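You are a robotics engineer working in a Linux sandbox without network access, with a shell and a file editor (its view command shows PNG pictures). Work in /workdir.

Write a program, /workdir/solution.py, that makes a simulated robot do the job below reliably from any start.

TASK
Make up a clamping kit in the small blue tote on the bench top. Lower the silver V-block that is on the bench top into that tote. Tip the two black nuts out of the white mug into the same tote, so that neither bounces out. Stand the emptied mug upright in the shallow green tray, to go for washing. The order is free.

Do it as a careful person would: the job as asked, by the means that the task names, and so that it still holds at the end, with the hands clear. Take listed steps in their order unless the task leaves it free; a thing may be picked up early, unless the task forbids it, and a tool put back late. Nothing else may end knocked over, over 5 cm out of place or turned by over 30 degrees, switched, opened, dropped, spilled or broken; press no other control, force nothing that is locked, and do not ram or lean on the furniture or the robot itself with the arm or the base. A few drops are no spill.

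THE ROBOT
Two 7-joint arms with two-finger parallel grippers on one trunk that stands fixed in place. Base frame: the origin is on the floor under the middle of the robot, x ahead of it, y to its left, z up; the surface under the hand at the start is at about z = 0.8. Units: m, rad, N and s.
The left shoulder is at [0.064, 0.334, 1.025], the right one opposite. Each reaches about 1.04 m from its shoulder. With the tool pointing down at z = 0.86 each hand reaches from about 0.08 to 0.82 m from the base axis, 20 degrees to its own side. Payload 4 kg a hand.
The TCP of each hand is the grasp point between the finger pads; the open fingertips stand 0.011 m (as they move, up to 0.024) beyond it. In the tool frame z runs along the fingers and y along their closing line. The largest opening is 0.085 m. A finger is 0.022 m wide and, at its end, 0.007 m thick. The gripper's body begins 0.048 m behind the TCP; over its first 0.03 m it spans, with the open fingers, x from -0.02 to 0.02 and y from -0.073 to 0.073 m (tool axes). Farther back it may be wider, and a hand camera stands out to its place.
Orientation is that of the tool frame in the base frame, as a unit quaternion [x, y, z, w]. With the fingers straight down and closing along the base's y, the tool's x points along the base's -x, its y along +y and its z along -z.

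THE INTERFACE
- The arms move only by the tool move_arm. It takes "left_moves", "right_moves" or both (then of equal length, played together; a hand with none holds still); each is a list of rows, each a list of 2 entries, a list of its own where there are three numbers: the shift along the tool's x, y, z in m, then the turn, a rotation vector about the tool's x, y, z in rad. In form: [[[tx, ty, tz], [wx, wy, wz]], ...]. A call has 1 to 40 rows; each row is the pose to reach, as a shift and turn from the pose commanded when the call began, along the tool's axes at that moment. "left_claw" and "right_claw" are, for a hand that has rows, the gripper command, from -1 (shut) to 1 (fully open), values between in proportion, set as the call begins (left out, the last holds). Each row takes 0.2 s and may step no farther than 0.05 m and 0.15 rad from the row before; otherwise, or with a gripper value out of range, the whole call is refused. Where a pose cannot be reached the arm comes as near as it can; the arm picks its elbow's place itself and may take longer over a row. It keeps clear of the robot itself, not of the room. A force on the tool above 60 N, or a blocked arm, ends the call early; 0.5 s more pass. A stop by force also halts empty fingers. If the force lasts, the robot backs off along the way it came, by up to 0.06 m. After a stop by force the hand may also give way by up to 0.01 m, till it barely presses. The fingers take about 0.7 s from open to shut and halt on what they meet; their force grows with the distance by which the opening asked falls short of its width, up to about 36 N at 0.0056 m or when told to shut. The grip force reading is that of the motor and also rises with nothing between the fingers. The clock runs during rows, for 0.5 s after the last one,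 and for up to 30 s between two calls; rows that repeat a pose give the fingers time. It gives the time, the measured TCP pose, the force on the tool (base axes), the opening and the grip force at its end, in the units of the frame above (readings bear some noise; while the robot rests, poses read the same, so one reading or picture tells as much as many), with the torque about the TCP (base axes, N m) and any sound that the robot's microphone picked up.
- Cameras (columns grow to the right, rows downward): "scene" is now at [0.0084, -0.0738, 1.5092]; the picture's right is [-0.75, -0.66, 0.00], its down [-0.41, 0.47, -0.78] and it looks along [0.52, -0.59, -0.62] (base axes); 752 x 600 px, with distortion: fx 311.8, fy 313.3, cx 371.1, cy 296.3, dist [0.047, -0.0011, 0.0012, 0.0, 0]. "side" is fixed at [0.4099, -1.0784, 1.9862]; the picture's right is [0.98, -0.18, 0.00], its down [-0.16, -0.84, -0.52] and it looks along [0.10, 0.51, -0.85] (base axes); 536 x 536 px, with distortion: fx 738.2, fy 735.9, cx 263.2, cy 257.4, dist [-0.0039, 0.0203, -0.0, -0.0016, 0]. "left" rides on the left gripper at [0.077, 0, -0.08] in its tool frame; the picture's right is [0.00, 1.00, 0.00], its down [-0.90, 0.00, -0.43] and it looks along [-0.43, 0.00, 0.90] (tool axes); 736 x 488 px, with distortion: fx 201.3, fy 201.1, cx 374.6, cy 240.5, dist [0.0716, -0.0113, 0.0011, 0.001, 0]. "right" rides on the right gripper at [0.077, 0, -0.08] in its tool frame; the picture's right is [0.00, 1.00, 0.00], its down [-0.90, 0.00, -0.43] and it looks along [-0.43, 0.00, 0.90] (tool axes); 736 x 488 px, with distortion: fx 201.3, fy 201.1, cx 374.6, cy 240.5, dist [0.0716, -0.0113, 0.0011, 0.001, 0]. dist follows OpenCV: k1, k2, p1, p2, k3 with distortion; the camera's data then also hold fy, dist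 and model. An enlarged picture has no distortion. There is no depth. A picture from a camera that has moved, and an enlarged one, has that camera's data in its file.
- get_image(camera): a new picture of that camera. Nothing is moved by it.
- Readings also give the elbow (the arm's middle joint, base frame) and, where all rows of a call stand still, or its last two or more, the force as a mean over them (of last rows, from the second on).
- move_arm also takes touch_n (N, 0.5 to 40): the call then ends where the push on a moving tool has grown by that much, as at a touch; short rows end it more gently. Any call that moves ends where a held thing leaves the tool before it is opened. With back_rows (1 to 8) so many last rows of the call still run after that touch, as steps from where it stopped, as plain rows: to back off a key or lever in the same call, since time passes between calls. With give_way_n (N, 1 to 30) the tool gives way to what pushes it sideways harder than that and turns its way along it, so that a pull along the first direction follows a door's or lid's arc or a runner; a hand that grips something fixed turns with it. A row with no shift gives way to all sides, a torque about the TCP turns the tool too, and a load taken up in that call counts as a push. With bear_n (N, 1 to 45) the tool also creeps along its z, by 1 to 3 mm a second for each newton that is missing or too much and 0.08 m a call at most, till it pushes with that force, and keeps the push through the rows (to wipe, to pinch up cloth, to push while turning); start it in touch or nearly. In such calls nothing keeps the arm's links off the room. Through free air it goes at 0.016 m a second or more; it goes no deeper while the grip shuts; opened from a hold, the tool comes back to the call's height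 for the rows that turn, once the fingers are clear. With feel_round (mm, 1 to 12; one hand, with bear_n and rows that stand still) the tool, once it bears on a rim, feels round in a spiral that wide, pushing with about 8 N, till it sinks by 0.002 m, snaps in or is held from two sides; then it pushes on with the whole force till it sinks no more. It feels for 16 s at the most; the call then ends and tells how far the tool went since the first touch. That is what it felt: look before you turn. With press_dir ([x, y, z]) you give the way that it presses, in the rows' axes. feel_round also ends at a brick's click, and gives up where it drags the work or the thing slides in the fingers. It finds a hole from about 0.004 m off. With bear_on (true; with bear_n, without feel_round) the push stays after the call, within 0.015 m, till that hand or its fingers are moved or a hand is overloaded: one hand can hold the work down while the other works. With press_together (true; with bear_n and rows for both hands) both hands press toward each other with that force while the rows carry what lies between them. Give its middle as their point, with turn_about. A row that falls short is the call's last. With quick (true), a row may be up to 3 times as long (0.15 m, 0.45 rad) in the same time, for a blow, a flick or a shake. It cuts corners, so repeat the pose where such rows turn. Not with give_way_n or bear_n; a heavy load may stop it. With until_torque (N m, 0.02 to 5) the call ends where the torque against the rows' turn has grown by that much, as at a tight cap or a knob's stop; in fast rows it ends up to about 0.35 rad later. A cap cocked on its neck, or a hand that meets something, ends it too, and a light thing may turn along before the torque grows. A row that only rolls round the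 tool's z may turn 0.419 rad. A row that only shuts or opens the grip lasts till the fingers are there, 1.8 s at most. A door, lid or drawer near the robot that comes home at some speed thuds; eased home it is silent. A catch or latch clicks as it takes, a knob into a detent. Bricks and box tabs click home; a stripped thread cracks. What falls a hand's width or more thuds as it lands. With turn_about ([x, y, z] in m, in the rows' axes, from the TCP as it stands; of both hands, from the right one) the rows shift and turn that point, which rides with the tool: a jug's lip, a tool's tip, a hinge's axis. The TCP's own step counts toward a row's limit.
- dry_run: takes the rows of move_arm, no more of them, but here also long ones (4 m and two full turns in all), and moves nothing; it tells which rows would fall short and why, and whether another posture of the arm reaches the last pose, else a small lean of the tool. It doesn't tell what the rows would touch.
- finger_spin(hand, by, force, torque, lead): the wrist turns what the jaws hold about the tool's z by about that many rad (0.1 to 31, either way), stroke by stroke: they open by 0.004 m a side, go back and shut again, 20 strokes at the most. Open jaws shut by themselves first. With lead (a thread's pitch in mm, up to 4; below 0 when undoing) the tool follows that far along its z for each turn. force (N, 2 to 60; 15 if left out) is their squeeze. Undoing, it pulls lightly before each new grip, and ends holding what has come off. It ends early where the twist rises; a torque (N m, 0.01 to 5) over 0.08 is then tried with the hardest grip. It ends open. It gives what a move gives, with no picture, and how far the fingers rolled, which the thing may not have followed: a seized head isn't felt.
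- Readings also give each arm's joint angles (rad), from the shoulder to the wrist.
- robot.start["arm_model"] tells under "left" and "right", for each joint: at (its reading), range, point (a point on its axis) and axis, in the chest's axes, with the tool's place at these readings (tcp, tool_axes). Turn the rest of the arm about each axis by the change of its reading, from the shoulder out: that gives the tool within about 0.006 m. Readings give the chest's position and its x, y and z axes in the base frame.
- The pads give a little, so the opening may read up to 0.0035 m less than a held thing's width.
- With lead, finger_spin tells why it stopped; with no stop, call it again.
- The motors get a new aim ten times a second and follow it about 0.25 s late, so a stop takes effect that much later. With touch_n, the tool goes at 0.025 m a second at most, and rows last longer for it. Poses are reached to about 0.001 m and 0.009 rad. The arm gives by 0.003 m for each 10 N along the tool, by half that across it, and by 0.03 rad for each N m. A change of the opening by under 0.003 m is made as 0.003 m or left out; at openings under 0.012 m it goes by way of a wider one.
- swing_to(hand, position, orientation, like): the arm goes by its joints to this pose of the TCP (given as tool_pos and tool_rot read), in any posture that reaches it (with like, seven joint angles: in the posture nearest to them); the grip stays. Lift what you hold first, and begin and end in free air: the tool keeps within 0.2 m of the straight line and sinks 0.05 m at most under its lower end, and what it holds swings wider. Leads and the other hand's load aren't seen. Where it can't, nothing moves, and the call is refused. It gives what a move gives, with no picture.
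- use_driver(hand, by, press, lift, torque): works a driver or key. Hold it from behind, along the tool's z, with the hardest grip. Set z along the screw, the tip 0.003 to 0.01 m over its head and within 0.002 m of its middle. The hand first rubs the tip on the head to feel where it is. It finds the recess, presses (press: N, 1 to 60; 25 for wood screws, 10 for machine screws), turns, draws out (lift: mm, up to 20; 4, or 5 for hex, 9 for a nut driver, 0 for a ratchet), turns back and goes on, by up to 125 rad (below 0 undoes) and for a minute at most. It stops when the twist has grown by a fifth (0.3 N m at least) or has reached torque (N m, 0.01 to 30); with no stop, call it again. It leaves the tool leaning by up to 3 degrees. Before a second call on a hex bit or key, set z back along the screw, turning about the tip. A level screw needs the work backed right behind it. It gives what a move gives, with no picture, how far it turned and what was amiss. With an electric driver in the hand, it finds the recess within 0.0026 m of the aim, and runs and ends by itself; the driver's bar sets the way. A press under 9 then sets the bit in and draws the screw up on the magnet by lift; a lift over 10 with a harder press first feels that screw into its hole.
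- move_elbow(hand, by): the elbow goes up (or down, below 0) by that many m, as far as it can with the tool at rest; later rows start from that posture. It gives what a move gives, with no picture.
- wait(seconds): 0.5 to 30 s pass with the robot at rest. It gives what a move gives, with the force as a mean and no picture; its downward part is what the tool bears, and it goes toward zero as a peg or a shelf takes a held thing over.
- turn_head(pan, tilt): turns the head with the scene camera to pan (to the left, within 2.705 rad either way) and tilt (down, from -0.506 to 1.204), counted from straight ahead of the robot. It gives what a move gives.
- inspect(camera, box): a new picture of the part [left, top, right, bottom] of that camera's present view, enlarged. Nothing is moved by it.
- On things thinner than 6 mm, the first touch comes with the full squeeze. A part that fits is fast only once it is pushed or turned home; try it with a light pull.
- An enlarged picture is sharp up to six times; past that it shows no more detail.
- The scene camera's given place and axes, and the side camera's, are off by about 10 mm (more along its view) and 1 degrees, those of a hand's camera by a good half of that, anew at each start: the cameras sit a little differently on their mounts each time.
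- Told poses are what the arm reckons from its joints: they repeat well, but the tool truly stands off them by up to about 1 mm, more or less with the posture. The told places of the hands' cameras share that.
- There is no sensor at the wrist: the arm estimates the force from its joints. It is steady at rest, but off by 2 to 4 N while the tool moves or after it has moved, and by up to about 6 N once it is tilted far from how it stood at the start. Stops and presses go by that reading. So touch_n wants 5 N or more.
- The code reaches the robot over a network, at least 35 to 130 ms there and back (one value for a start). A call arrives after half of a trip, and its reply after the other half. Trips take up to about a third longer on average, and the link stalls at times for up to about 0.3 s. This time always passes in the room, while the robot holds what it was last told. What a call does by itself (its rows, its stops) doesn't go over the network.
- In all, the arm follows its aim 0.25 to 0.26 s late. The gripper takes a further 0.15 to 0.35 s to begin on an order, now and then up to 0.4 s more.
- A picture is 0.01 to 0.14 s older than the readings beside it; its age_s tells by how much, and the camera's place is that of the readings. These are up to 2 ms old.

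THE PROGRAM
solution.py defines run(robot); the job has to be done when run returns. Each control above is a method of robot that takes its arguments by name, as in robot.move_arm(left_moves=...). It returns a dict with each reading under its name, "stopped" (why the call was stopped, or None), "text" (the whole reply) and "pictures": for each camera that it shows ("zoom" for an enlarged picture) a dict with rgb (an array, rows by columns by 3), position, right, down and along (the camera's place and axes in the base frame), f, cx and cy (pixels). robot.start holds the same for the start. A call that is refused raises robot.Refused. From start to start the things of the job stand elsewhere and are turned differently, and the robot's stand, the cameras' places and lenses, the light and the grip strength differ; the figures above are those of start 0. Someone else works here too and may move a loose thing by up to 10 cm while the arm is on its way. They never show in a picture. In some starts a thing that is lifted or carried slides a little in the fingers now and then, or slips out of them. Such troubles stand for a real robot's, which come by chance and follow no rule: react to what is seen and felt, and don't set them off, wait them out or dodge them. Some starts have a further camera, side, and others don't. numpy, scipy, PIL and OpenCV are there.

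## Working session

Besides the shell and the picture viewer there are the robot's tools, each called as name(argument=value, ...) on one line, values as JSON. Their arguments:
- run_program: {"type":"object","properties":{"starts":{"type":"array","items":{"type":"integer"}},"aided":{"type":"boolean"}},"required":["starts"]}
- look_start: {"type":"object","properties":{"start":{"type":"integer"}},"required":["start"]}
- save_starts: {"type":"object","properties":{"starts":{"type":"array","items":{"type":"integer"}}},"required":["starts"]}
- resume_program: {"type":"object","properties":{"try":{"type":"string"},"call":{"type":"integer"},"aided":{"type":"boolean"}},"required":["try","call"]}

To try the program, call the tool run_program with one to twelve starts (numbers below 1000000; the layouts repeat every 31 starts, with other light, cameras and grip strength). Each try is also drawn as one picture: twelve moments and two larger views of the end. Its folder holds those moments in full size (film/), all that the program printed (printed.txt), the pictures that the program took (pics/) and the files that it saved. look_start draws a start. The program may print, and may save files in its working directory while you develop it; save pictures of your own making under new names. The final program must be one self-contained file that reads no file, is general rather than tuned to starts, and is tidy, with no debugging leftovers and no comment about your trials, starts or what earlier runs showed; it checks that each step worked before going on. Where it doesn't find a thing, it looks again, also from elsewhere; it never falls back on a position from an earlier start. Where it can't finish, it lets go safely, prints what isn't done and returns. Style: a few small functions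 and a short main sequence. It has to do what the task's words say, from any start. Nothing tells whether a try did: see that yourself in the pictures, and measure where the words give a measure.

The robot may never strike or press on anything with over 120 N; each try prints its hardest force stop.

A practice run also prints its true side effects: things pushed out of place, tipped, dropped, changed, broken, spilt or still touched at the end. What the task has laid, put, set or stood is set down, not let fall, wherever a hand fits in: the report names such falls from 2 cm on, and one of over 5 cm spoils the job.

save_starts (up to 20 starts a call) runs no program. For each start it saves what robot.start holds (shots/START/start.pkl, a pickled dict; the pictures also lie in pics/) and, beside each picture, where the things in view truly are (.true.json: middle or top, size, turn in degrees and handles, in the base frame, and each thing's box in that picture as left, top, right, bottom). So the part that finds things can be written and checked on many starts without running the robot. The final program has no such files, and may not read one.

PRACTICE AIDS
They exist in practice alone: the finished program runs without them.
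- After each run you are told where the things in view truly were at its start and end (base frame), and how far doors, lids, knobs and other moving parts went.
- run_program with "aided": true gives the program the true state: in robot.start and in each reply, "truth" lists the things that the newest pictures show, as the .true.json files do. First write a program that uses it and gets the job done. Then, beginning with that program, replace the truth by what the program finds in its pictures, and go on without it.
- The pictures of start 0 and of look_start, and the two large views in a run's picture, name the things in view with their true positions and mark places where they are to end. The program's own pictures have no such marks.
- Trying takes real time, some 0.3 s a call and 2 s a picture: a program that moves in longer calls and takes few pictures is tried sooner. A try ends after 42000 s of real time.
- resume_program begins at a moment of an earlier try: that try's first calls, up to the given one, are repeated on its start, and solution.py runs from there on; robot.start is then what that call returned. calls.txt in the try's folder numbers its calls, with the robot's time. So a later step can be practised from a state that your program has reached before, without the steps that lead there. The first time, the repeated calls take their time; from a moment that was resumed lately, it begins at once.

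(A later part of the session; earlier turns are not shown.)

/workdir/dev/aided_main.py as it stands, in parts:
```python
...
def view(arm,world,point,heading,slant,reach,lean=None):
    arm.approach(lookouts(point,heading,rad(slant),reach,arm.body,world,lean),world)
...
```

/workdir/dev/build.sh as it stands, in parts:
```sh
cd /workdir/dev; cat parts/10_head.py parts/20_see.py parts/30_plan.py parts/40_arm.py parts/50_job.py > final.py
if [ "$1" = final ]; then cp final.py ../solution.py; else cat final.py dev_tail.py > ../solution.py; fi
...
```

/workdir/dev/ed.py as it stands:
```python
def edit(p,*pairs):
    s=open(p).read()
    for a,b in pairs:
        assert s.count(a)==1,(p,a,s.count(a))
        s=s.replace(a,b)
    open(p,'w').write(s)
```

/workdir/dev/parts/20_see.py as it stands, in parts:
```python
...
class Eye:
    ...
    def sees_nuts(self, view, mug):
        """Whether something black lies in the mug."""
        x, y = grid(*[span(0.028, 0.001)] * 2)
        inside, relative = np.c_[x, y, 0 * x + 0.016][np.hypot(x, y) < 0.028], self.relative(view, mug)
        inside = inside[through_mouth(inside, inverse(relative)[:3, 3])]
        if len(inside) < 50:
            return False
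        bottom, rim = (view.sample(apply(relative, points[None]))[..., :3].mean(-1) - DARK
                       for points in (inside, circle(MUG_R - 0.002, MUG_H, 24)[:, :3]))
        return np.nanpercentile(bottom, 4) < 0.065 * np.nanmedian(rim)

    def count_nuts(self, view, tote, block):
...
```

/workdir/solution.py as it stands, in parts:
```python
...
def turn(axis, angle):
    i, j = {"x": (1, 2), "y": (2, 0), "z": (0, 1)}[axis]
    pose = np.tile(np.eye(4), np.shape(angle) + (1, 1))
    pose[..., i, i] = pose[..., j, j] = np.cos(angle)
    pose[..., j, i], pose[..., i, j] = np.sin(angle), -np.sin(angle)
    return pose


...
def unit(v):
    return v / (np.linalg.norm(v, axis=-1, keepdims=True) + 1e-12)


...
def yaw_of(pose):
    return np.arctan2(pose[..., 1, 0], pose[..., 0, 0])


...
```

```bash
cd /workdir/dev && cat parts/50_job.py
```

```text
# ---------------------------------------------------------------- keeping track of things

OVERVIEWS = [HOME, pointing(0.42, -0.65, 1.16, 0.75, rad(32)), pointing(0.43, -0.10, 1.16, -0.65, rad(34))]
WORK_AREA = np.array([0.7, -0.35, BENCH]), 0.56
HEADINGS, NEAR = (0, 1.3, -1.3), 0.12


class Scene:
    """Where the things are and which shapes they show, as the hand's camera last saw them.

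    Stale names those that must be found again, and spills are the places where the mug has lain on its side.
    """

    def __init__(self, robot, arm):
        self.robot, self.arm, self.eye = robot, arm, Eye()
        self.world, self.shapes, self.stale, self.nuts_in_mug, self.spills = {}, {}, set(), True, []

    def picture(self):
        return View(self.robot.get_image(camera="right")["pictures"]["right"])

    def wide_view(self):
        return self.eye.hide_hand(self.picture(), self.arm.body)

    def close_up(self, name, radius):
        """A view of what lies within a radius of a thing, enlarged if that is only a part of the picture."""
        lens = self.robot.start["pictures"]["right"]
        size = np.array(lens["rgb"].shape[1::-1])
        top = apply(inverse(self.arm.pose @ CAMERA) @ self.world[name], SIZE[name][2] * UP[None])[0]
        half = size / size[1] * lens["f"] * radius / max(top[2], 0.01)
        if half[1] > 0.4 * size[1]:
            return self.wide_view()
        middle = pixels(lens, top).clip(half, size - 1 - half)
        reply = self.robot.inspect(camera="right", box=np.r_[middle - half, middle + half].astype(int).tolist())
        return self.eye.hide_hand(View(reply["pictures"]["zoom"]), self.arm.body)

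    def go_over(self, name, heading, slant=0.0):
        """Bring the camera over a thing; with a load in the hand it looks past that at a slant."""
        top, reach = self.world[name][:3, 3] + SIZE[name][2] * UP, 0.28 if name in BINS else 0.23
        slant, lead = (rad(35), 0) if self.arm.held else (slant, rad(14))
        spots = lookouts(top, heading, slant, reach, lead, self.arm.body, self.world)
        self.arm.approach([*spots, HOME[None]], self.world)

    def overviews(self):
        for pose in OVERVIEWS:
            self.arm.approach([pose[None]], self.world)
            yield self.wide_view()

    def views_over(self, *spots):
        for spot in spots:
            self.go_over(*spot)
            yield self.wide_view()

    def survey(self):
        """Find all things and the wall behind the bench, and learn from them how the camera sits."""
        views = list(self.overviews())
        things = {name: self.eye.scan(views, name, *WORK_AREA)[0][1] for name in LARGE}
        walls = [wall for _, wall in self.eye.scan(views, "wall", *WORK_AREA)
                 if all((inverse(wall) @ thing)[0, 3] < -0.05 for thing in things.values())]
        self.world = {**things, "wall": walls[0]} if walls else things
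        views += self.views_over(("tray", -0.8), ("mug", 1.2, rad(20)), ("mug", -1.2, rad(20)), ("tote", 0.8))
        things = {name: self.eye.scan(views[3:], name, pose[:3, 3], NEAR)[0][1] for name, pose in things.items()}
        self.world.update(self.eye.fit(views, things, (0.025, 0.015, 0.008, 0.005, 0.003), calibrate=True))
        views = [self.eye.hide_hand(view, self.arm.body) for view in views]
        self.world["mug"] = self.eye.scan(views, "handle", self.world["mug"][:3, 3], 0)[0][1]
        self.world["block"] = self.eye.scan(views, "block", *WORK_AREA)[0][1]

    def is_in(self, pose, name):
        return (abs((inverse(self.world[name]) @ pose)[:2, 3]) < SIZE[name][:2] / 2 - BIN_WALL).all()

    def seated(self, name, pose):
        """Pose of a thing that stands upright at this place, on the bench or on the floor of a bin."""
        raised = name not in BINS and any(self.is_in(pose, other) for other in BINS)
        return standing(pose[0, 3], pose[1, 3], yaw_of(pose), BENCH + BIN_FLOOR * raised)

    def recognise(self, view, name):
        """Tell whether a view shows a thing near its last known place, and note where."""
        was = self.world[name]
        for shape in LOOKS.get(name, [name]):
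            match = self.seated(name, self.eye.scan([view], shape, was[:3, 3], NEAR)[0][1])
            pose = self.eye.recognise(view, shape, (was, match))
            if pose is not None:
                self.world[name], self.shapes[name] = self.study_mug(view, pose) if shape == "mug" else pose, shape
                self.stale.discard(name)
                return True
        return False

    def sight(self, name):
        return self.recognise(self.close_up(name, NEAR + 0.7 * SIZE[name][0]), name)

    def study_mug(self, view, pose):
        """Note if the mug holds nuts; returns its pose, turned to the handle if that shows and else as before."""
        self.nuts_in_mug |= self.eye.sees_nuts(view, pose)
        score, turned = self.eye.scan([view], "handle", pose[:3, 3], 0)[0]
        overhead = unit((view.told - pose)[:3, 3])[2] > 0.87
        return turned if score > (0.4 if overhead else 0.7) else pose @ turn("z", yaw_of(self.world["mug"]) - yaw_of(pose))

    def study_fallen_mug(self):
        """Look at both ends of the mug that lies on its side; returns its pose in the frame of its place."""
        self.locate("mug")
        place = self.world["mug"]
        self.spills.append(place)
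        heading = yaw_of(place) - bearing(place)
        top, *sides = self.views_over(("mug", 0), *[("mug", wrap(heading + flip), rad(35)) for flip in (0, np.pi)])
        return self.eye.fallen_mug(top, sides, place)

    def spot_nut(self, place, heading):
        """Look down on a place; tells whether a spilt nut shows near it, and notes where."""
        self.world["nut"] = place
        self.go_over("nut", heading)
        found = self.eye.spilt_nut(self.wide_view(), place, self.world)
        if found is not None:
            self.world["nut"] = self.seated("nut", found)
        return found is not None

    def locate_nut(self):
        for heading, place in itertools.product(HEADINGS, [*self.spills, self.world["tote"], self.world["tray"]]):
            if self.spot_nut(place, heading) and self.spot_nut(self.world["nut"], 0):
                return
        raise Impasse("a nut is nowhere to be seen")

    def glance(self, view, target=None):
        """Note the large things that a view shows to be gone, and make the place of a target exact."""
        names = {target, *LARGE} & set(self.world)
        if target and self.recognise(view, target):
            names.remove(target)
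        self.stale |= {name for name in names if self.eye.is_gone(view, self.shapes.get(name, name), self.world[name])}

    def guesses(self, name):
        """Yield places to look at and headings to look from: the last known place, then matches all over the bench."""
        yield from itertools.product([self.world[name]], HEADINGS)
        views = [*self.overviews(), *self.views_over(("tray", 0), ("tote", 0))]
        tried = []
        for some, shape in itertools.product([views] + [[view] for view in views], LOOKS.get(name, [name])):
            match = self.eye.scan(some, shape, *WORK_AREA)[0][1]
            if not any(is_near(match, place, 0.05, np.inf) for place in tried):
                tried.append(match)
                yield match, 0

    def locate(self, name):
        last = self.world[name]
        self.stale.discard(name)
        for guess, heading in self.guesses(name):
            self.world[name] = guess
            self.go_over(name, heading)
            if self.sight(name):
                return
        self.world[name] = last
        raise Impasse(f"the {name} is nowhere to be seen")

    def refresh(self):
        """Find again what is in doubt; a spilt nut is sought anew whenever it is wanted."""
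        self.world.pop("nut", None)
        self.stale.discard("nut")
        for name in sorted(self.stale):
            self.locate(name)

    def lies_in(self, name, target):
        """Find a thing afresh, and whatever else has been moved, and tell whether it is in a bin."""
        self.locate(name)
        self.glance(self.wide_view())
        self.refresh()
        return self.is_in(self.world[name], target)

    def check_held_mug(self):
        """See how the mug sits in the fingers; tells whether nuts show in it."""
        view = self.picture()
        self.arm.hold("mug", self.eye.held_mug(view, self.arm.pose, self.arm.grip))
        has_nuts = self.eye.sees_nuts(view, self.arm.pose @ self.arm.grip)
        self.glance(self.eye.hide_hand(view, self.arm.body))
        return has_nuts

    def shows_both_nuts(self):
        for heading in HEADINGS:
            self.go_over("tote", heading)
            view = self.close_up("tote", 0.14)
            self.recognise(view, "tote")
            if self.eye.count_nuts(view, self.world["tote"], self.world["block"]) >= 2:
                return True
        return False


# ---------------------------------------------------------------- handling

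class Worker:
    """Picks up, pours and sets down; the trail holds the poses by which the hand came into a tight place."""

    def __init__(self, robot):
        self.arm = Arm(robot)
        self.scene = Scene(robot, self.arm)
        self.trail, self.dead_ends, self.origin, self.pours = [], [], None, 0

    def travel(self, paths, target, looks, slack, touch_n):
        """Feel along a path planned for a target, and see at some of its poses that all is still in place.

        Tells whether it ended at a touch; one within slack of the path's end counts as arrival.
        """
        arm, scene = self.arm, self.scene
        paths = (path for path in paths if not any(is_near(path[-1], end, 0.02, 0.25) for end in self.dead_ends))
        path, planned, drift = arm.approach(paths, scene.world), scene.world[target], np.zeros(3)
        for index, pose in enumerate(path):
            stopped = index and arm.follow([shift(*drift) @ pose], step=0.01, swing=0.03, touch_n=touch_n)
            if stopped and is_near(arm.pose, shift(*drift) @ path[-1], slack, 0.1):
                return True
            if not stopped:
                self.trail.append(arm.pose)
            if not stopped and index in looks:
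                scene.glance(scene.wide_view(), target)
                drift = (scene.world[target] - planned)[:3, 3]
            if stopped or np.linalg.norm(drift) > 0.012:
                scene.stale.add(target)
            if scene.stale:
                self.dead_ends.append(path[-1])
                raise Trouble(stopped or f"the {' and the '.join(scene.stale)} seemed to have been moved")
        return False

    def withdraw(self, offset=0.0):
        """Go back along the trail, an offset behind it, and on upward till the hand is over all things."""
        way, self.trail = [pose @ shift(z=-offset) for pose in self.trail[::-1]], []
        end = way[-1] if way else self.arm.pose
        self.arm.go([*way, shift(z=max(0, BENCH + 0.15 - end[2, 3])) @ end], step=0.02)

    def pick(self, name, grasps, looks, lie=shift()):
        arm, world = self.arm, self.scene.world
        arm.unwind(world)
        arm.set_opening(OPENING[name])
        self.travel(grasps, name, looks, slack=0.006, touch_n=12)
        arm.set_opening(0)
        if not HELD_WIDTH[name][0] < arm.width < HELD_WIDTH[name][1]:
            arm.set_opening(OPENING[name])
            raise Trouble(f"the fingers missed the {name}")
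        self.trail, self.origin = [], world.pop(name)
        arm.hold(name, inverse(arm.pose) @ self.origin @ lie)
        arm.go(lift(world, arm.pose, arm.body), step=0.02)

    def pick_fallen_mug(self):
        """Take the mug from its side and raise its mouth."""
        lie, world = self.scene.study_fallen_mug(), self.scene.world
        self.pick("mug", mug_grasps(world, world["mug"] @ lie), (), lie)
        self.arm.go([self.arm.pose @ turn("y", rad(30))])

    def pick_spilt_nut(self):
        self.scene.locate_nut()
        self.scene.spills.insert(0, self.scene.world["nut"])
        self.pick("nut", nut_paths(self.scene.world, "nut", 0.01, hand_balls(OPENING["nut"])), looks=())

    def return_nut(self):
        """Let the held nut into the mug, to be tipped out of it."""
        paths = nut_paths(self.scene.world, "mug", MUG_H + 0.012, self.arm.body)
        self.travel(paths, "mug", looks=(0,), slack=0.01, touch_n=7)
        self.scene.nuts_in_mug, self.pours = True, 0
        self.release()

    def release(self):
        arm, name = self.arm, self.arm.held
        self.scene.world[name] = self.scene.seated(name, arm.pose @ arm.grip)
        arm.set_opening(OPEN if name == "mug" else arm.width + 0.012)
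        self.withdraw(offset=0.008)

    def set_down(self, lowerings, target):
        paths = (np.array([*path, shift(z=-0.027) @ path[-1]]) for path in lowerings)
        if not self.travel(paths, target, looks=(0, 2), slack=0.044, touch_n=7):
            raise Trouble(f"the {self.arm.held} met no floor in the {target}")
        self.release()

    def pour(self):
        self.scene.check_held_mug()
        self.scene.refresh()
        if inverse(self.arm.grip)[2, 3] > MUG_H - 0.012:
            print("The mug has slid and hangs by its rim; it is set down to be taken anew.")
            return self.put_back()
        self.travel(pourings(self.scene.world, self.arm.grip), "tote", looks=(0, 1), slack=0, touch_n=12)
        self.pours += 1
        self.trail[:0] = self.arm.way_back[::-1]
        self.withdraw()
        self.scene.nuts_in_mug = self.scene.check_held_mug()

    def recover(self, trouble):
        """Get the hand clear after a step that did not work, and find again what is in doubt."""
        if isinstance(trouble, Slip):
            self.release()
        else:
            self.withdraw()
        if isinstance(trouble, Impasse):
            self.start_afresh()
        self.scene.refresh()

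    def start_afresh(self):
        """Set down what is held, to take it in another way, and unwind the arm."""
        with contextlib.suppress(Impasse):
            if self.arm.held:
                self.dead_ends.append(self.origin @ inverse(self.arm.grip))
                self.put_back()
            self.arm.unwind(self.scene.world)

    def put_back(self):
        """Set the held thing down where it was taken."""
        path = shift(z=np.array([0.125, -0.027])) @ self.origin @ inverse(self.arm.grip)
        if not is_near(self.arm.pose, path[0], 0.05, 0.2):
            self.arm.approach([path], self.scene.world)
        self.trail = [path[0]]
        self.arm.follow(path, step=0.01, touch_n=7)
        self.release()


# ---------------------------------------------------------------- the job
# Each step does what is next for its goal and tells whether that goal is seen to be met.

def find_things(worker):
    worker.arm.swing("left", PARKED, PARKED_JOINTS)
    worker.arm.swing("right", HOME, HOME_JOINTS)
    worker.scene.survey()
    return True


def stow_block(worker):
    arm, scene = worker.arm, worker.scene
    if arm.held:
        worker.set_down(block_lowerings(scene.world, arm.grip, arm.width), "tote")
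    elif scene.lies_in("block", "tote"):
        return True
    else:
        worker.pick("block", block_grasps(scene.world), looks=(0, 2, 3))


def empty_and_stand_mug(worker):
    arm, scene = worker.arm, worker.scene
    may_pour = worker.pours < 3
    if arm.held and scene.nuts_in_mug and may_pour:
        worker.pour()
    elif arm.held:
        scene.locate("tray")
        scene.check_held_mug()
        scene.refresh()
        worker.set_down(mug_lowerings(scene.world, arm.grip), "tray")
    else:
        in_tray = scene.lies_in("mug", "tray")
        if scene.shapes["mug"] == "fallen mug":
            worker.pick_fallen_mug()
        elif in_tray and not (scene.nuts_in_mug and may_pour):
            return True
        else:
            worker.pick("mug", mug_grasps(scene.world, scene.world["mug"]), looks=(0, 1, 3))


def gather_nuts(worker):
    """A spilt nut goes back into the mug, which is then emptied and stood once more."""
    if worker.arm.held:
        worker.return_nut()
        achieve(worker, empty_and_stand_mug)
    elif worker.scene.shows_both_nuts():
        return True
    else:
        worker.pick_spilt_nut()


def let_go(worker):
    if worker.arm.held:
        worker.put_back()
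    return True


def rest(worker):
    if not worker.arm.held:
        worker.arm.unwind(worker.scene.world)
    return True


GOALS = {find_things: "finding the things on the bench, and so all of the job",
         stow_block: "the V-block in the tote",
         empty_and_stand_mug: "the emptied mug upright in the tray",
         gather_nuts: "both nuts in the tote, as far as can be seen"}


def persist(worker, step, rounds):
    """Repeat a step, recovering from what goes wrong, till its goal is met; tells whether it is."""
    trouble, impasses = None, 0
    for _ in range(rounds):
        before, trouble = trouble, None
        try:
            if before:
                worker.recover(before)
            if step(worker):
                return True
        except (Trouble, worker.arm.robot.Refused) as error:
            print(f"{step.__name__}: {error}")
            trouble, impasses = error, impasses + isinstance(error, Impasse)
            if impasses == 4:
                break
    return False


def achieve(worker, step):
    """Tell whether a step met its goal; if not, say so and let go of what is held."""
    if not worker.arm.held and persist(worker, step, 20):
        return True
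    print(f"Not done: {GOALS[step]}.")
    persist(worker, let_go, 3)
    return False


def run(robot):
    worker = Worker(robot)
    if achieve(worker, find_things):
        achieve(worker, stow_block)
        achieve(worker, empty_and_stand_mug)
        achieve(worker, gather_nuts)
    persist(worker, rest, 2)
```

```bash
cd /workdir/dev && cp -r parts parts_v3 && python - <<'E'
from ed import edit
edit('parts/50_job.py',
('''        overhead = unit((view.told - pose)[:3, 3])[2] > 0.87
        return turned if score > (0.4 if overhead else 0.7) else pose @ turn("z", yaw_of(self.world["mug"]) - yaw_of(pose))
''','''        needed = 0.4 if unit((view.told - pose)[:3, 3])[2] > 0.87 else 0.7
        return turned if score > needed else pose @ turn("z", yaw_of(self.world["mug"]) - yaw_of(pose))
'''))
edit('parts/20_see.py',
('''        return np.nanpercentile(bottom, 4) < 0.065 * np.nanmedian(rim)
''','''        in_sight = np.isfinite(bottom).any() and np.isfinite(rim).any()
        return in_sight and np.nanpercentile(bottom, 4) < 0.065 * np.nanmedian(rim)
'''))
E
sh build.sh final; awk 'length>120' ../solution.py; python -m pyflakes ../solution.py 2>&1 | head; grep -n "open(\|import \|truth\|print(" ../solution.py
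```

```text
1218 ../solution.py
python3.13: No module named pyflakes
5:import contextlib
6:import itertools
7:from collections import namedtuple
9:import cv2
10:import numpy as np
11:from scipy.optimize import least_squares
12:from scipy.spatial.transform import Rotation
1080:            print("The mug has slid and hangs by its rim; it is set down to be taken anew.")
1196:            print(f"{step.__name__}: {error}")
1207:    print(f"Not done: {GOALS[step]}.")
```

run_program(starts=[200,201,202,203,204,205,206,207,208,209])

```text
start 200: the program ran to its end; ended at 205 s after 127 calls; force stops 0; side effects: none; picture: runs/033_start200/film.png
truly, at the start (base frame, m): vee block middle [0.878, -0.342, 0.82], turned -170.0 degrees; small parts tote middle [0.633, -0.492, 0.85], turned -158.0 degrees; mug middle [0.51, -0.319, 0.847], turned -90.0 degrees; tee nut middle [0.51, -0.317, 0.816], turned -90.0 degrees; flange nut middle [0.51, -0.285, 0.815], turned -90.0 degrees; finished parts tote top [0.748, -0.142, 0.805], turned -170.0 degrees; die block middle [0.49, -0.06, 0.81], turned -89.0 degrees; die block middle [0.41, -0.06, 0.81], turned -90.0 degrees; die block middle [0.49, 0.029, 0.81], turned -88.0 degrees; die block middle [0.41, 0.028, 0.81], turned -88.0 degrees; die block middle [0.49, -0.152, 0.81], turned -86.0 degrees; die block middle [0.411, -0.153, 0.81], turned -91.0 degrees; die block middle [0.49, 0.117, 0.81], turned -88.0 degrees; die block middle [0.41, 0.118, 0.81], turned -93.0 degrees
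truly, at the end (base frame, m): vee block middle [0.663, -0.491, 0.825], turned 145.0 degrees; small parts tote middle [0.633, -0.492, 0.85], turned -158.0 degrees; mug middle [0.812, -0.164, 0.852], turned -32.0 degrees; tee nut middle [0.632, -0.468, 0.819], turned 41.0 degrees; flange nut middle [0.581, -0.467, 0.817], turned -133.0 degrees; finished parts tote top [0.748, -0.142, 0.805], turned -170.0 degrees; die block middle [0.411, -0.153, 0.81], turned -91.0 degrees; die block middle [0.49, -0.152, 0.81], turned -86.0 degrees
truly, parts that move: grinding room bench first drawer slides from 0 (shut) to 372 (open) mm: 0 at the start, 0 to 0 on the way, 0 at the end

start 201: the program ran to its end; ended at 194 s after 127 calls; force stops 0; side effects: none; picture: runs/033_start201/film.png
truly, at the start (base frame, m): vee block middle [0.76, -0.637, 0.82], turned 89.0 degrees; small parts tote middle [0.556, -0.684, 0.85], turned -84.0 degrees; mug middle [0.479, -0.438, 0.847], turned -90.0 degrees; tee nut middle [0.479, -0.436, 0.816], turned -90.0 degrees; flange nut middle [0.479, -0.404, 0.815], turned -90.0 degrees; finished parts tote top [0.712, -0.187, 0.805], turned 117.0 degrees; die block middle [0.379, -0.001, 0.81], turned -93.0 degrees; die block middle [0.38, -0.272, 0.81], turned -91.0 degrees; die block middle [0.459, -0.002, 0.81], turned -88.0 degrees; die block middle [0.379, -0.091, 0.81], turned -89.0 degrees; die block middle [0.459, -0.271, 0.81], turned -86.0 degrees; die block middle [0.459, -0.09, 0.81], turned -88.0 degrees
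truly, at the end (base frame, m): vee block middle [0.567, -0.705, 0.825], turned 63.0 degrees; small parts tote middle [0.556, -0.684, 0.85], turned -83.0 degrees; mug middle [0.773, -0.241, 0.852], turned -43.0 degrees; tee nut middle [0.554, -0.62, 0.816], turned -174.0 degrees; flange nut middle [0.591, -0.657, 0.817], turned 79.0 degrees; finished parts tote top [0.712, -0.187, 0.805], turned 117.0 degrees; die block middle [0.38, -0.272, 0.81], turned -91.0 degrees; die block middle [0.459, -0.271, 0.81], turned -86.0 degrees; die block middle [0.379, -0.179, 0.81], turned -90.0 degrees; die block middle [0.46, -0.179, 0.81], turned -89.0 degrees
truly, parts that move: grinding room bench first drawer slides from 0 (shut) to 372 (open) mm: 0 at the start, 0 to 0 on the way, 0 at the end; grinding room bench second drawer slides from 0 (shut) to 372 (open) mm: 0 at the start, 0 to 0 on the way, 0 at the end

start 202: the program ran to its end; ended at 234 s after 149 calls; force stops 0; side effects: none; picture: runs/033_start202/film.png
truly, at the start (base frame, m): vee block middle [0.621, -0.685, 0.82], turned -13.0 degrees; small parts tote middle [0.364, -0.637, 0.85], turned 178.0 degrees; mug middle [0.402, -0.438, 0.847], turned -90.0 degrees; tee nut middle [0.402, -0.436, 0.816], turned -90.0 degrees; flange nut middle [0.402, -0.404, 0.815], turned -90.0 degrees; finished parts tote top [0.648, -0.296, 0.805], turned -86.0 degrees; die block middle [0.382, -0.09, 0.81], turned -88.0 degrees; die block middle [0.382, -0.002, 0.81], turned -88.0 degrees; die block middle [0.383, -0.179, 0.81], turned -89.0 degrees; die block middle [0.303, -0.091, 0.81], turned -89.0 degrees; die block middle [0.302, -0.001, 0.81], turned -93.0 degrees; die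 block middle [0.383, -0.271, 0.81], turned -86.0 degrees; die block middle [0.303, -0.179, 0.81], turned -90.0 degrees; die block middle [0.304, -0.272, 0.81], turned -91.0 degrees
truly, at the end (base frame, m): vee block middle [0.351, -0.636, 0.825], turned -61.0 degrees; small parts tote middle [0.363, -0.638, 0.85], turned 178.0 degrees; mug middle [0.631, -0.304, 0.852], turned -153.0 degrees; tee nut middle [0.294, -0.617, 0.814], turned 24.0 degrees; flange nut middle [0.315, -0.677, 0.813], turned -105.0 degrees; finished parts tote top [0.648, -0.296, 0.805], turned -86.0 degrees; die block middle [0.383, -0.271, 0.81], turned -86.0 degrees; die block middle [0.304, -0.272, 0.81], turned -91.0 degrees; die block middle [0.383, -0.179, 0.81], turned -89.0 degrees; die block middle [0.303, -0.179, 0.81], turned -90.0 degrees; finished parts tote middle [0.648, -0.296, 0.84], turned -86.0 degrees
truly, parts that move: grinding room bench first drawer slides from 0 (shut) to 372 (open) mm: 0 at the start, 0 to 0 on the way, 0 at the end; grinding room bench second drawer slides from 0 (shut) to 372 (open) mm: 0 at the start, 0 to 0 on the way, 0 at the end
stow_block: the block seemed to have been moved

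start 203: the program ran to its end; ended at 249 s after 173 calls; force stops 0; side effects: none; picture: runs/033_start203/film.png
truly, at the start (base frame, m): vee block middle [0.729, -0.626, 0.82], turned 108.0 degrees; small parts tote middle [0.432, -0.665, 0.85], turned -92.0 degrees; mug middle [0.51, -0.361, 0.847], turned -90.0 degrees; tee nut middle [0.51, -0.359, 0.816], turned -90.0 degrees; flange nut middle [0.51, -0.327, 0.815], turned -90.0 degrees; finished parts tote top [0.774, -0.373, 0.805], turned -72.0 degrees; die block middle [0.49, -0.013, 0.81], turned -88.0 degrees; die block middle [0.41, -0.014, 0.81], turned -89.0 degrees; die block middle [0.49, -0.101, 0.81], turned -89.0 degrees; die block middle [0.41, -0.102, 0.81], turned -90.0 degrees; die block middle [0.49, 0.075, 0.81], turned -88.0 degrees; die block middle [0.41, 0.076, 0.81], turned -93.0 degrees; die block middle [0.49, -0.194, 0.81], turned -86.0 degrees; die block middle [0.411, -0.195, 0.81], turned -91.0 degrees
truly, at the end (base frame, m): vee block middle [0.442, -0.681, 0.825], turned 152.0 degrees; small parts tote middle [0.432, -0.662, 0.85], turned -91.0 degrees; mug middle [0.818, -0.405, 0.852], turned -61.0 degrees; tee nut middle [0.481, -0.593, 0.814], turned -30.0 degrees; flange nut middle [0.454, -0.617, 0.813], turned 178.0 degrees; finished parts tote top [0.774, -0.373, 0.805], turned -72.0 degrees; die block middle [0.411, -0.195, 0.81], turned -91.0 degrees; die block middle [0.49, -0.194, 0.81], turned -86.0 degrees
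truly, parts that move: grinding room bench first drawer slides from 0 (shut) to 372 (open) mm: 0 at the start, 0 to 0 on the way, 0 at the end; grinding room bench second drawer slides from 0 (shut) to 372 (open) mm: 0 at the start, 0 to 0 on the way, 0 at the end
stow_block: the block slipped out of the fingers
stow_block: the block slipped out of the fingers

start 204: the program ran to its end; ended at 248 s after 172 calls; force stops 0; side effects: none; picture: runs/033_start204/film.png
truly, at the start (base frame, m): vee block middle [0.703, -0.491, 0.82], turned 12.0 degrees; small parts tote middle [0.437, -0.654, 0.85], turned 55.0 degrees; mug middle [0.465, -0.438, 0.847], turned -90.0 degrees; tee nut middle [0.465, -0.436, 0.816], turned -90.0 degrees; flange nut middle [0.465, -0.404, 0.815], turned -90.0 degrees; finished parts tote top [0.689, -0.28, 0.805], turned -120.0 degrees; die block middle [0.445, -0.09, 0.81], turned -88.0 degrees; die block middle [0.444, -0.002, 0.81], turned -88.0 degrees; die block middle [0.365, -0.091, 0.81], turned -89.0 degrees; die block middle [0.365, -0.001, 0.81], turned -93.0 degrees; die block middle [0.445, -0.179, 0.81], turned -89.0 degrees; die block middle [0.365, -0.179, 0.81], turned -90.0 degrees; die block middle [0.366, -0.272, 0.81], turned -91.0 degrees; die block middle [0.445, -0.271, 0.81], turned -86.0 degrees
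truly, at the end (base frame, m): vee block middle [0.451, -0.647, 0.83], turned 48.0 degrees; small parts tote middle [0.436, -0.653, 0.85], turned 55.0 degrees; mug middle [0.693, -0.307, 0.852], turned -109.0 degrees; tee nut middle [0.364, -0.679, 0.816], turned 177.0 degrees; flange nut middle [0.413, -0.632, 0.817], turned -73.0 degrees; finished parts tote top [0.689, -0.28, 0.805], turned -120.0 degrees; die block middle [0.366, -0.272, 0.81], turned -91.0 degrees; die block middle [0.445, -0.271, 0.81], turned -86.0 degrees; die block middle [0.365, -0.179, 0.81], turned -90.0 degrees; die block middle [0.445, -0.179, 0.81], turned -89.0 degrees
truly, parts that move: grinding room bench first drawer slides from 0 (shut) to 372 (open) mm: 0 at the start, 0 to 0 on the way, 0 at the end; grinding room bench second drawer slides from 0 (shut) to 372 (open) mm: 0 at the start, 0 to 0 on the way, 0 at the end
stow_block: the block seemed to have been moved
stow_block: the block slipped out of the fingers

start 205: the program ran to its end; ended at 238 s after 150 calls; force stops 0; side effects: none; picture: runs/033_start205/film.png
truly, at the start (base frame, m): vee block middle [0.784, -0.639, 0.82], turned -15.0 degrees; small parts tote middle [0.548, -0.707, 0.85], turned 175.0 degrees; mug middle [0.547, -0.438, 0.847], turned -90.0 degrees; tee nut middle [0.547, -0.436, 0.816], turned -90.0 degrees; flange nut middle [0.547, -0.404, 0.815], turned -90.0 degrees; finished parts tote top [0.753, -0.158, 0.805], turned 93.0 degrees; die block middle [0.446, -0.001, 0.81], turned -93.0 degrees; die block middle [0.526, -0.002, 0.81], turned -88.0 degrees; die block middle [0.447, -0.091, 0.81], turned -89.0 degrees; die block middle [0.527, -0.09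, 0.81], turned -88.0 degrees; die block middle [0.447, -0.179, 0.81], turned -90.0 degrees; die block middle [0.527, -0.179, 0.81], turned -89.0 degrees; die block middle [0.448, -0.272, 0.81], turned -91.0 degrees; die block middle [0.527, -0.271, 0.81], turned -86.0 degrees
truly, at the end (base frame, m): vee block middle [0.575, -0.72, 0.825], turned -61.0 degrees; small parts tote middle [0.548, -0.707, 0.85], turned 175.0 degrees; mug middle [0.782, -0.174, 0.852], turned -54.0 degrees; tee nut middle [0.568, -0.672, 0.816], turned -33.0 degrees; flange nut middle [0.489, -0.65, 0.813], turned -163.0 degrees; finished parts tote top [0.753, -0.158, 0.805], turned 93.0 degrees; die block middle [0.448, -0.272, 0.81], turned -91.0 degrees; die block middle [0.527, -0.271, 0.81], turned -86.0 degrees; die block middle [0.447, -0.179, 0.81], turned -90.0 degrees; die block middle [0.527, -0.179, 0.81], turned -89.0 degrees
truly, parts that move: grinding room bench first drawer slides from 0 (shut) to 372 (open) mm: 0 at the start, 0 to 0 on the way, 0 at the end; grinding room bench second drawer slides from 0 (shut) to 372 (open) mm: 0 at the start, 0 to 0 on the way, 0 at the end
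empty_and_stand_mug: the mug slipped out of the fingers

start 206: the program ran to its end; ended at 233 s after 154 calls; force stops 0; side effects: none; picture: runs/033_start206/film.png
truly, at the start (base frame, m): vee block middle [1.003, -0.099, 0.82], turned 117.0 degrees; small parts tote middle [0.942, -0.284, 0.85], turned -34.0 degrees; mug middle [0.746, -0.166, 0.847], turned -45.0 degrees; flange nut middle [0.722, -0.142, 0.815], turned -45.0 degrees; finished parts tote top [0.649, 0.154, 0.805], turned 123.0 degrees; die block middle [0.366, 0.072, 0.81], turned -48.0 degrees; die block middle [0.424, 0.128, 0.81], turned -43.0 degrees; die block middle [0.43, 0.009, 0.81], turned -43.0 degrees; die block middle [0.486, 0.066, 0.81], turned -42.0 degrees; die block middle [0.493, -0.054, 0.81], turned -45.0 degrees; die block middle [0.549, 0.003, 0.81], turned -44.0 degrees; die block middle [0.559, -0.119, 0.81], turned -46.0 degrees; finished parts tote middle [0.649, 0.154, 0.84], turned 123.0 degrees
truly, at the end (base frame, m): vee block middle [1.003, -0.099, 0.82], turned 117.0 degrees; small parts tote middle [0.969, -0.209, 0.85], turned -34.0 degrees; mug middle [0.695, 0.153, 0.852], turned -58.0 degrees; tee nut middle [0.909, -0.211, 0.814], turned -22.0 degrees; flange nut middle [0.978, -0.165, 0.817], turned 11.0 degrees; finished parts tote top [0.649, 0.154, 0.805], turned 123.0 degrees
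truly, parts that move: grinding room bench first drawer slides from 0 (shut) to 372 (open) mm: 0 at the start, 0 to 0 on the way, 0 at the end
stow_block: stopped in row 3 (right hand): the force on the tool changed by as much as was asked; the commanded pose now lies on the row's line, as far along as the tool got
stow_block: found no way that the arm can reach
stow_block: found no way that the arm can reach
stow_block: found no way that the arm can reach
stow_block: found no way that the arm can reach
Not done: the V-block in the tote.

start 207: the program ran to its end; ended at 247 s after 148 calls; force stops 0; side effects: none; picture: runs/033_start207/film.png
truly, at the start (base frame, m): vee block middle [0.599, -0.714, 0.82], turned 20.0 degrees; small parts tote middle [0.418, -0.699, 0.85], turned 3.0 degrees; mug middle [0.46, -0.438, 0.847], turned -90.0 degrees; tee nut middle [0.46, -0.436, 0.816], turned -90.0 degrees; flange nut middle [0.46, -0.404, 0.815], turned -90.0 degrees; finished parts tote top [0.694, -0.407, 0.805], turned -58.0 degrees; die block middle [0.44, -0.002, 0.81], turned -88.0 degrees; die block middle [0.44, -0.09, 0.81], turned -88.0 degrees; die block middle [0.36, -0.001, 0.81], turned -93.0 degrees; die block middle [0.361, -0.091, 0.81], turned -89.0 degrees; die block middle [0.441, -0.179, 0.81], turned -89.0 degrees; die block middle [0.361, -0.179, 0.81], turned -90.0 degrees; die block middle [0.362, -0.272, 0.81], turned -91.0 degrees; die block middle [0.441, -0.271, 0.81], turned -86.0 degrees
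truly, at the end (base frame, m): vee block middle [0.432, -0.7, 0.825], turned -54.0 degrees; small parts tote middle [0.417, -0.699, 0.85], turned 3.0 degrees; mug middle [0.739, -0.412, 0.852], turned -46.0 degrees; tee nut middle [0.375, -0.734, 0.816], turned 124.0 degrees; flange nut middle [0.339, -0.745, 0.817], turned 162.0 degrees; finished parts tote top [0.694, -0.407, 0.805], turned -58.0 degrees; die block middle [0.362, -0.272, 0.81], turned -91.0 degrees; die block middle [0.441, -0.271, 0.81], turned -86.0 degrees; die block middle [0.361, -0.179, 0.81], turned -90.0 degrees; die block middle [0.441, -0.179, 0.81], turned -89.0 degrees
truly, parts that move: grinding room bench first drawer slides from 0 (shut) to 372 (open) mm: 0 at the start, 0 to 0 on the way, 0 at the end; grinding room bench second drawer slides from 0 (shut) to 372 (open) mm: 0 at the start, 0 to 0 on the way, 0 at the end
empty_and_stand_mug: stopped in row 6 (right hand): the force on the tool changed by as much as was asked; the commanded pose now lies on the row's line, as far along as the tool got
empty_and_stand_mug: the tray seemed to have been moved

start 208: the program ran to its end; ended at 273 s after 191 calls; force stops 0; side effects: none; picture: runs/033_start208/film.png
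truly, at the start (base frame, m): vee block middle [0.782, -0.479, 0.82], turned -5.0 degrees; small parts tote middle [0.8, -0.751, 0.85], turned -158.0 degrees; mug middle [0.629, -0.438, 0.847], turned -90.0 degrees; tee nut middle [0.629, -0.436, 0.816], turned -90.0 degrees; flange nut middle [0.629, -0.404, 0.815], turned -90.0 degrees; finished parts tote top [0.786, -0.119, 0.805], turned -94.0 degrees; die block middle [0.53, -0.091, 0.81], turned -89.0 degrees; die block middle [0.529, -0.001, 0.81], turned -93.0 degrees; die block middle [0.53, -0.179, 0.81], turned -90.0 degrees; die block middle [0.609, -0.09, 0.81], turned -88.0 degrees; die block middle [0.609, -0.002, 0.81], turned -88.0 degrees; die block middle [0.531, -0.272, 0.81], turned -91.0 degrees; die block middle [0.61, -0.179, 0.81], turned -89.0 degrees
truly, at the end (base frame, m): vee block middle [0.813, -0.765, 0.83], turned -27.0 degrees; small parts tote middle [0.8, -0.751, 0.85], turned -158.0 degrees; mug middle [0.818, -0.091, 0.852], turned 20.0 degrees; tee nut middle [0.767, -0.753, 0.814], turned 26.0 degrees; flange nut middle [0.773, -0.705, 0.817], turned -151.0 degrees; finished parts tote top [0.786, -0.119, 0.805], turned -94.0 degrees; die block middle [0.531, -0.272, 0.81], turned -91.0 degrees; die block middle [0.609, -0.271, 0.81], turned -86.0 degrees; die block middle [0.53, -0.179, 0.81], turned -90.0 degrees
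truly, parts that move: grinding room bench first drawer slides from 0 (shut) to 372 (open) mm: 0 at the start, 0 to 0 on the way, 0 at the end; grinding room bench second drawer slides from 0 (shut) to 372 (open) mm: 0 at the start, 0 to 0 on the way, 0 at the end
stow_block: the block seemed to have been moved
stow_block: the block slipped out of the fingers
stow_block: the block slipped out of the fingers

start 209: the program ran to its end; ended at 228 s after 148 calls; force stops 0; side effects: none; picture: runs/033_start209/film.png
truly, at the start (base frame, m): vee block middle [0.5, -0.719, 0.82], turned 156.0 degrees; small parts tote middle [0.45, -0.593, 0.85], turned 180.0 degrees; mug middle [0.422, -0.438, 0.847], turned -90.0 degrees; tee nut middle [0.422, -0.436, 0.816], turned -90.0 degrees; flange nut middle [0.422, -0.404, 0.815], turned -90.0 degrees; finished parts tote top [0.592, -0.269, 0.805], turned 83.0 degrees; die block middle [0.401, -0.002, 0.81], turned -88.0 degrees; die block middle [0.321, -0.001, 0.81], turned -93.0 degrees; die block middle [0.402, -0.09, 0.81], turned -88.0 degrees; die block middle [0.322, -0.091, 0.81], turned -89.0 degrees; die block middle [0.323, -0.272, 0.81], turned -91.0 degrees; die block middle [0.402, -0.271, 0.81], turned -86.0 degrees
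truly, at the end (base frame, m): vee block middle [0.438, -0.595, 0.825], turned 119.0 degrees; small parts tote middle [0.449, -0.593, 0.85], turned -180.0 degrees; mug middle [0.604, -0.268, 0.852], turned -6.0 degrees; tee nut middle [0.373, -0.543, 0.814], turned 12.0 degrees; flange nut middle [0.376, -0.593, 0.817], turned -129.0 degrees; finished parts tote top [0.592, -0.269, 0.805], turned 83.0 degrees; die block middle [0.402, -0.271, 0.81], turned -86.0 degrees; die block middle [0.323, -0.272, 0.81], turned -91.0 degrees; die block middle [0.402, -0.179, 0.81], turned -89.0 degrees; finished parts tote middle [0.592, -0.269, 0.84], turned 83.0 degrees; die block middle [0.322, -0.179, 0.81], turned -90.0 degrees
truly, parts that move: grinding room bench first drawer slides from 0 (shut) to 372 (open) mm: 0 at the start, 0 to 0 on the way, 0 at the end; grinding room bench second drawer slides from 0 (shut) to 372 (open) mm: 0 at the start, 0 to 0 on the way, 0 at the end
stow_block: the block seemed to have been moved
```

View /workdir/runs/033_start206/film.png

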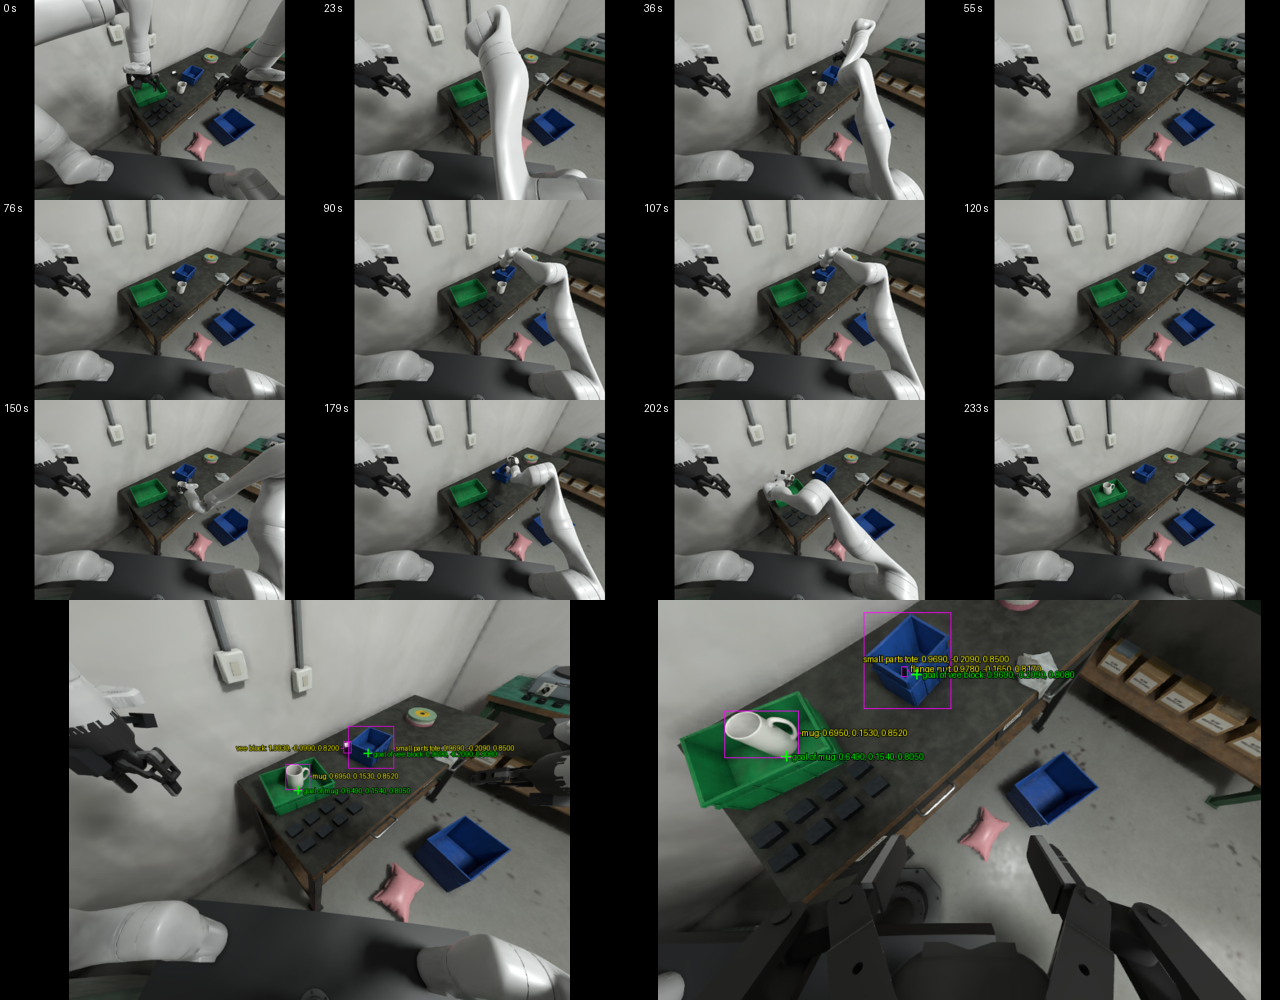

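```bash
cd /workdir/runs/033_start206 && ls . pics | head -80 && cut -c1-170 calls.txt | head -90
```

```text
.:
calls.txt
film
film.png
pics
printed.txt
solution.py

pics:
000_left.json
000_left.png
000_right.json
000_right.png
000_scene.json
000_scene.png
000_side.json
000_side.png
007_right.json
007_right.png
010_right.json
010_right.png
014_right.json
014_right.png
017_right.json
017_right.png
021_right.json
021_right.png
024_right.json
024_right.png
028_right.json
028_right.png
032_zoom.json
032_zoom.png
033_right.json
033_right.png
043_right.json
043_right.png
047_right.json
047_right.png
053_zoom.json
053_zoom.png
056_zoom.json
056_zoom.png
057_right.json
057_right.png
060_zoom.json
060_zoom.png
074_zoom.json
074_zoom.png
075_right.json
075_right.png
089_zoom.json
089_zoom.png
090_right.json
090_right.png
103_zoom.json
103_zoom.png
104_right.json
104_right.png
113_zoom.json
113_zoom.png
114_right.json
114_right.png
123_right.json
123_right.png
125_right.json
125_right.png
128_right.json
128_right.png
134_right.json
134_right.png
139_right.json
139_right.png
141_right.json
141_right.png
150_right.json
150_right.png
153_right.json
153_right.png
154_right.json
1 7.5 s swing_to
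2 14.2 s swing_to
3 14.3 s dry_run
4 15.0 s move_arm
5 15.1 s get_image
6 15.2 s dry_run
7 18.8 s move_arm
8 18.8 s get_image
9 18.9 s dry_run
10 22.7 s move_arm
11 22.7 s get_image
12 23.4 s dry_run
13 25.9 s move_arm
14 26.0 s get_image
15 26.3 s dry_run
16 29.7 s move_arm
17 29.8 s get_image
18 29.9 s dry_run
19 34.0 s move_arm
20 34.1 s get_image
21 34.3 s dry_run
22 36.3 s move_arm
23 36.4 s get_image
24 39.7 s dry_run
25 41.4 s move_arm
26 41.5 s inspect
27 41.6 s get_image
28 41.7 s dry_run
29 45.5 s move_arm
30 49.0 s swing_to
31 50.6 s move_arm
32 55.2 s dry_run
33 59.8 s move_arm
34 59.8 s dry_run
35 59.9 s get_image
36 61.8 s move_arm
37 63.6 s move_arm
38 63.6 s get_image
39 65.2 s move_arm
40 67.5 s move_arm
41 67.6 s dry_run
42 68.9 s move_arm
43 68.9 s inspect
44 69.1 s dry_run
45 69.8 s move_arm
46 69.9 s inspect
47 70.0 s get_image
48 70.1 s dry_run
49 71.9 s move_arm
50 71.9 s inspect
51 72.1 s dry_run
52 75.8 s move_arm
53 77.6 s swing_to
54 78.8 s move_arm
55 84.2 s move_arm
56 84.3 s dry_run
57 85.0 s move_arm
58 85.8 s swing_to
59 85.8 s dry_run
60 89.6 s move_arm
61 89.7 s inspect
62 89.8 s get_image
63 89.9 s dry_run
64 93.7 s move_arm
65 94.5 s swing_to
66 95.7 s move_arm
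67 101.0 s move_arm
68 101.0 s dry_run
69 101.7 s move_arm
70 102.5 s swing_to
71 102.6 s dry_run
72 107.1 s move_arm
73 107.1 s inspect
74 107.3 s get_image
75 107.4 s dry_run
76 111.9 s move_arm
77 113.6 s swing_to
78 114.7 s move_arm
79 120.3 s move_arm
80 120.3 s dry_run
81 121.1 s move_arm
82 121.9 s swing_to
83 121.9 s dry_run
84 125.7 s move_arm
85 125.7 s inspect
86 125.9 s get_image
87 126.0 s dry_run
88 129.9 s move_arm
89 130.8 s swing_to
90 131.9 s move_arm
```

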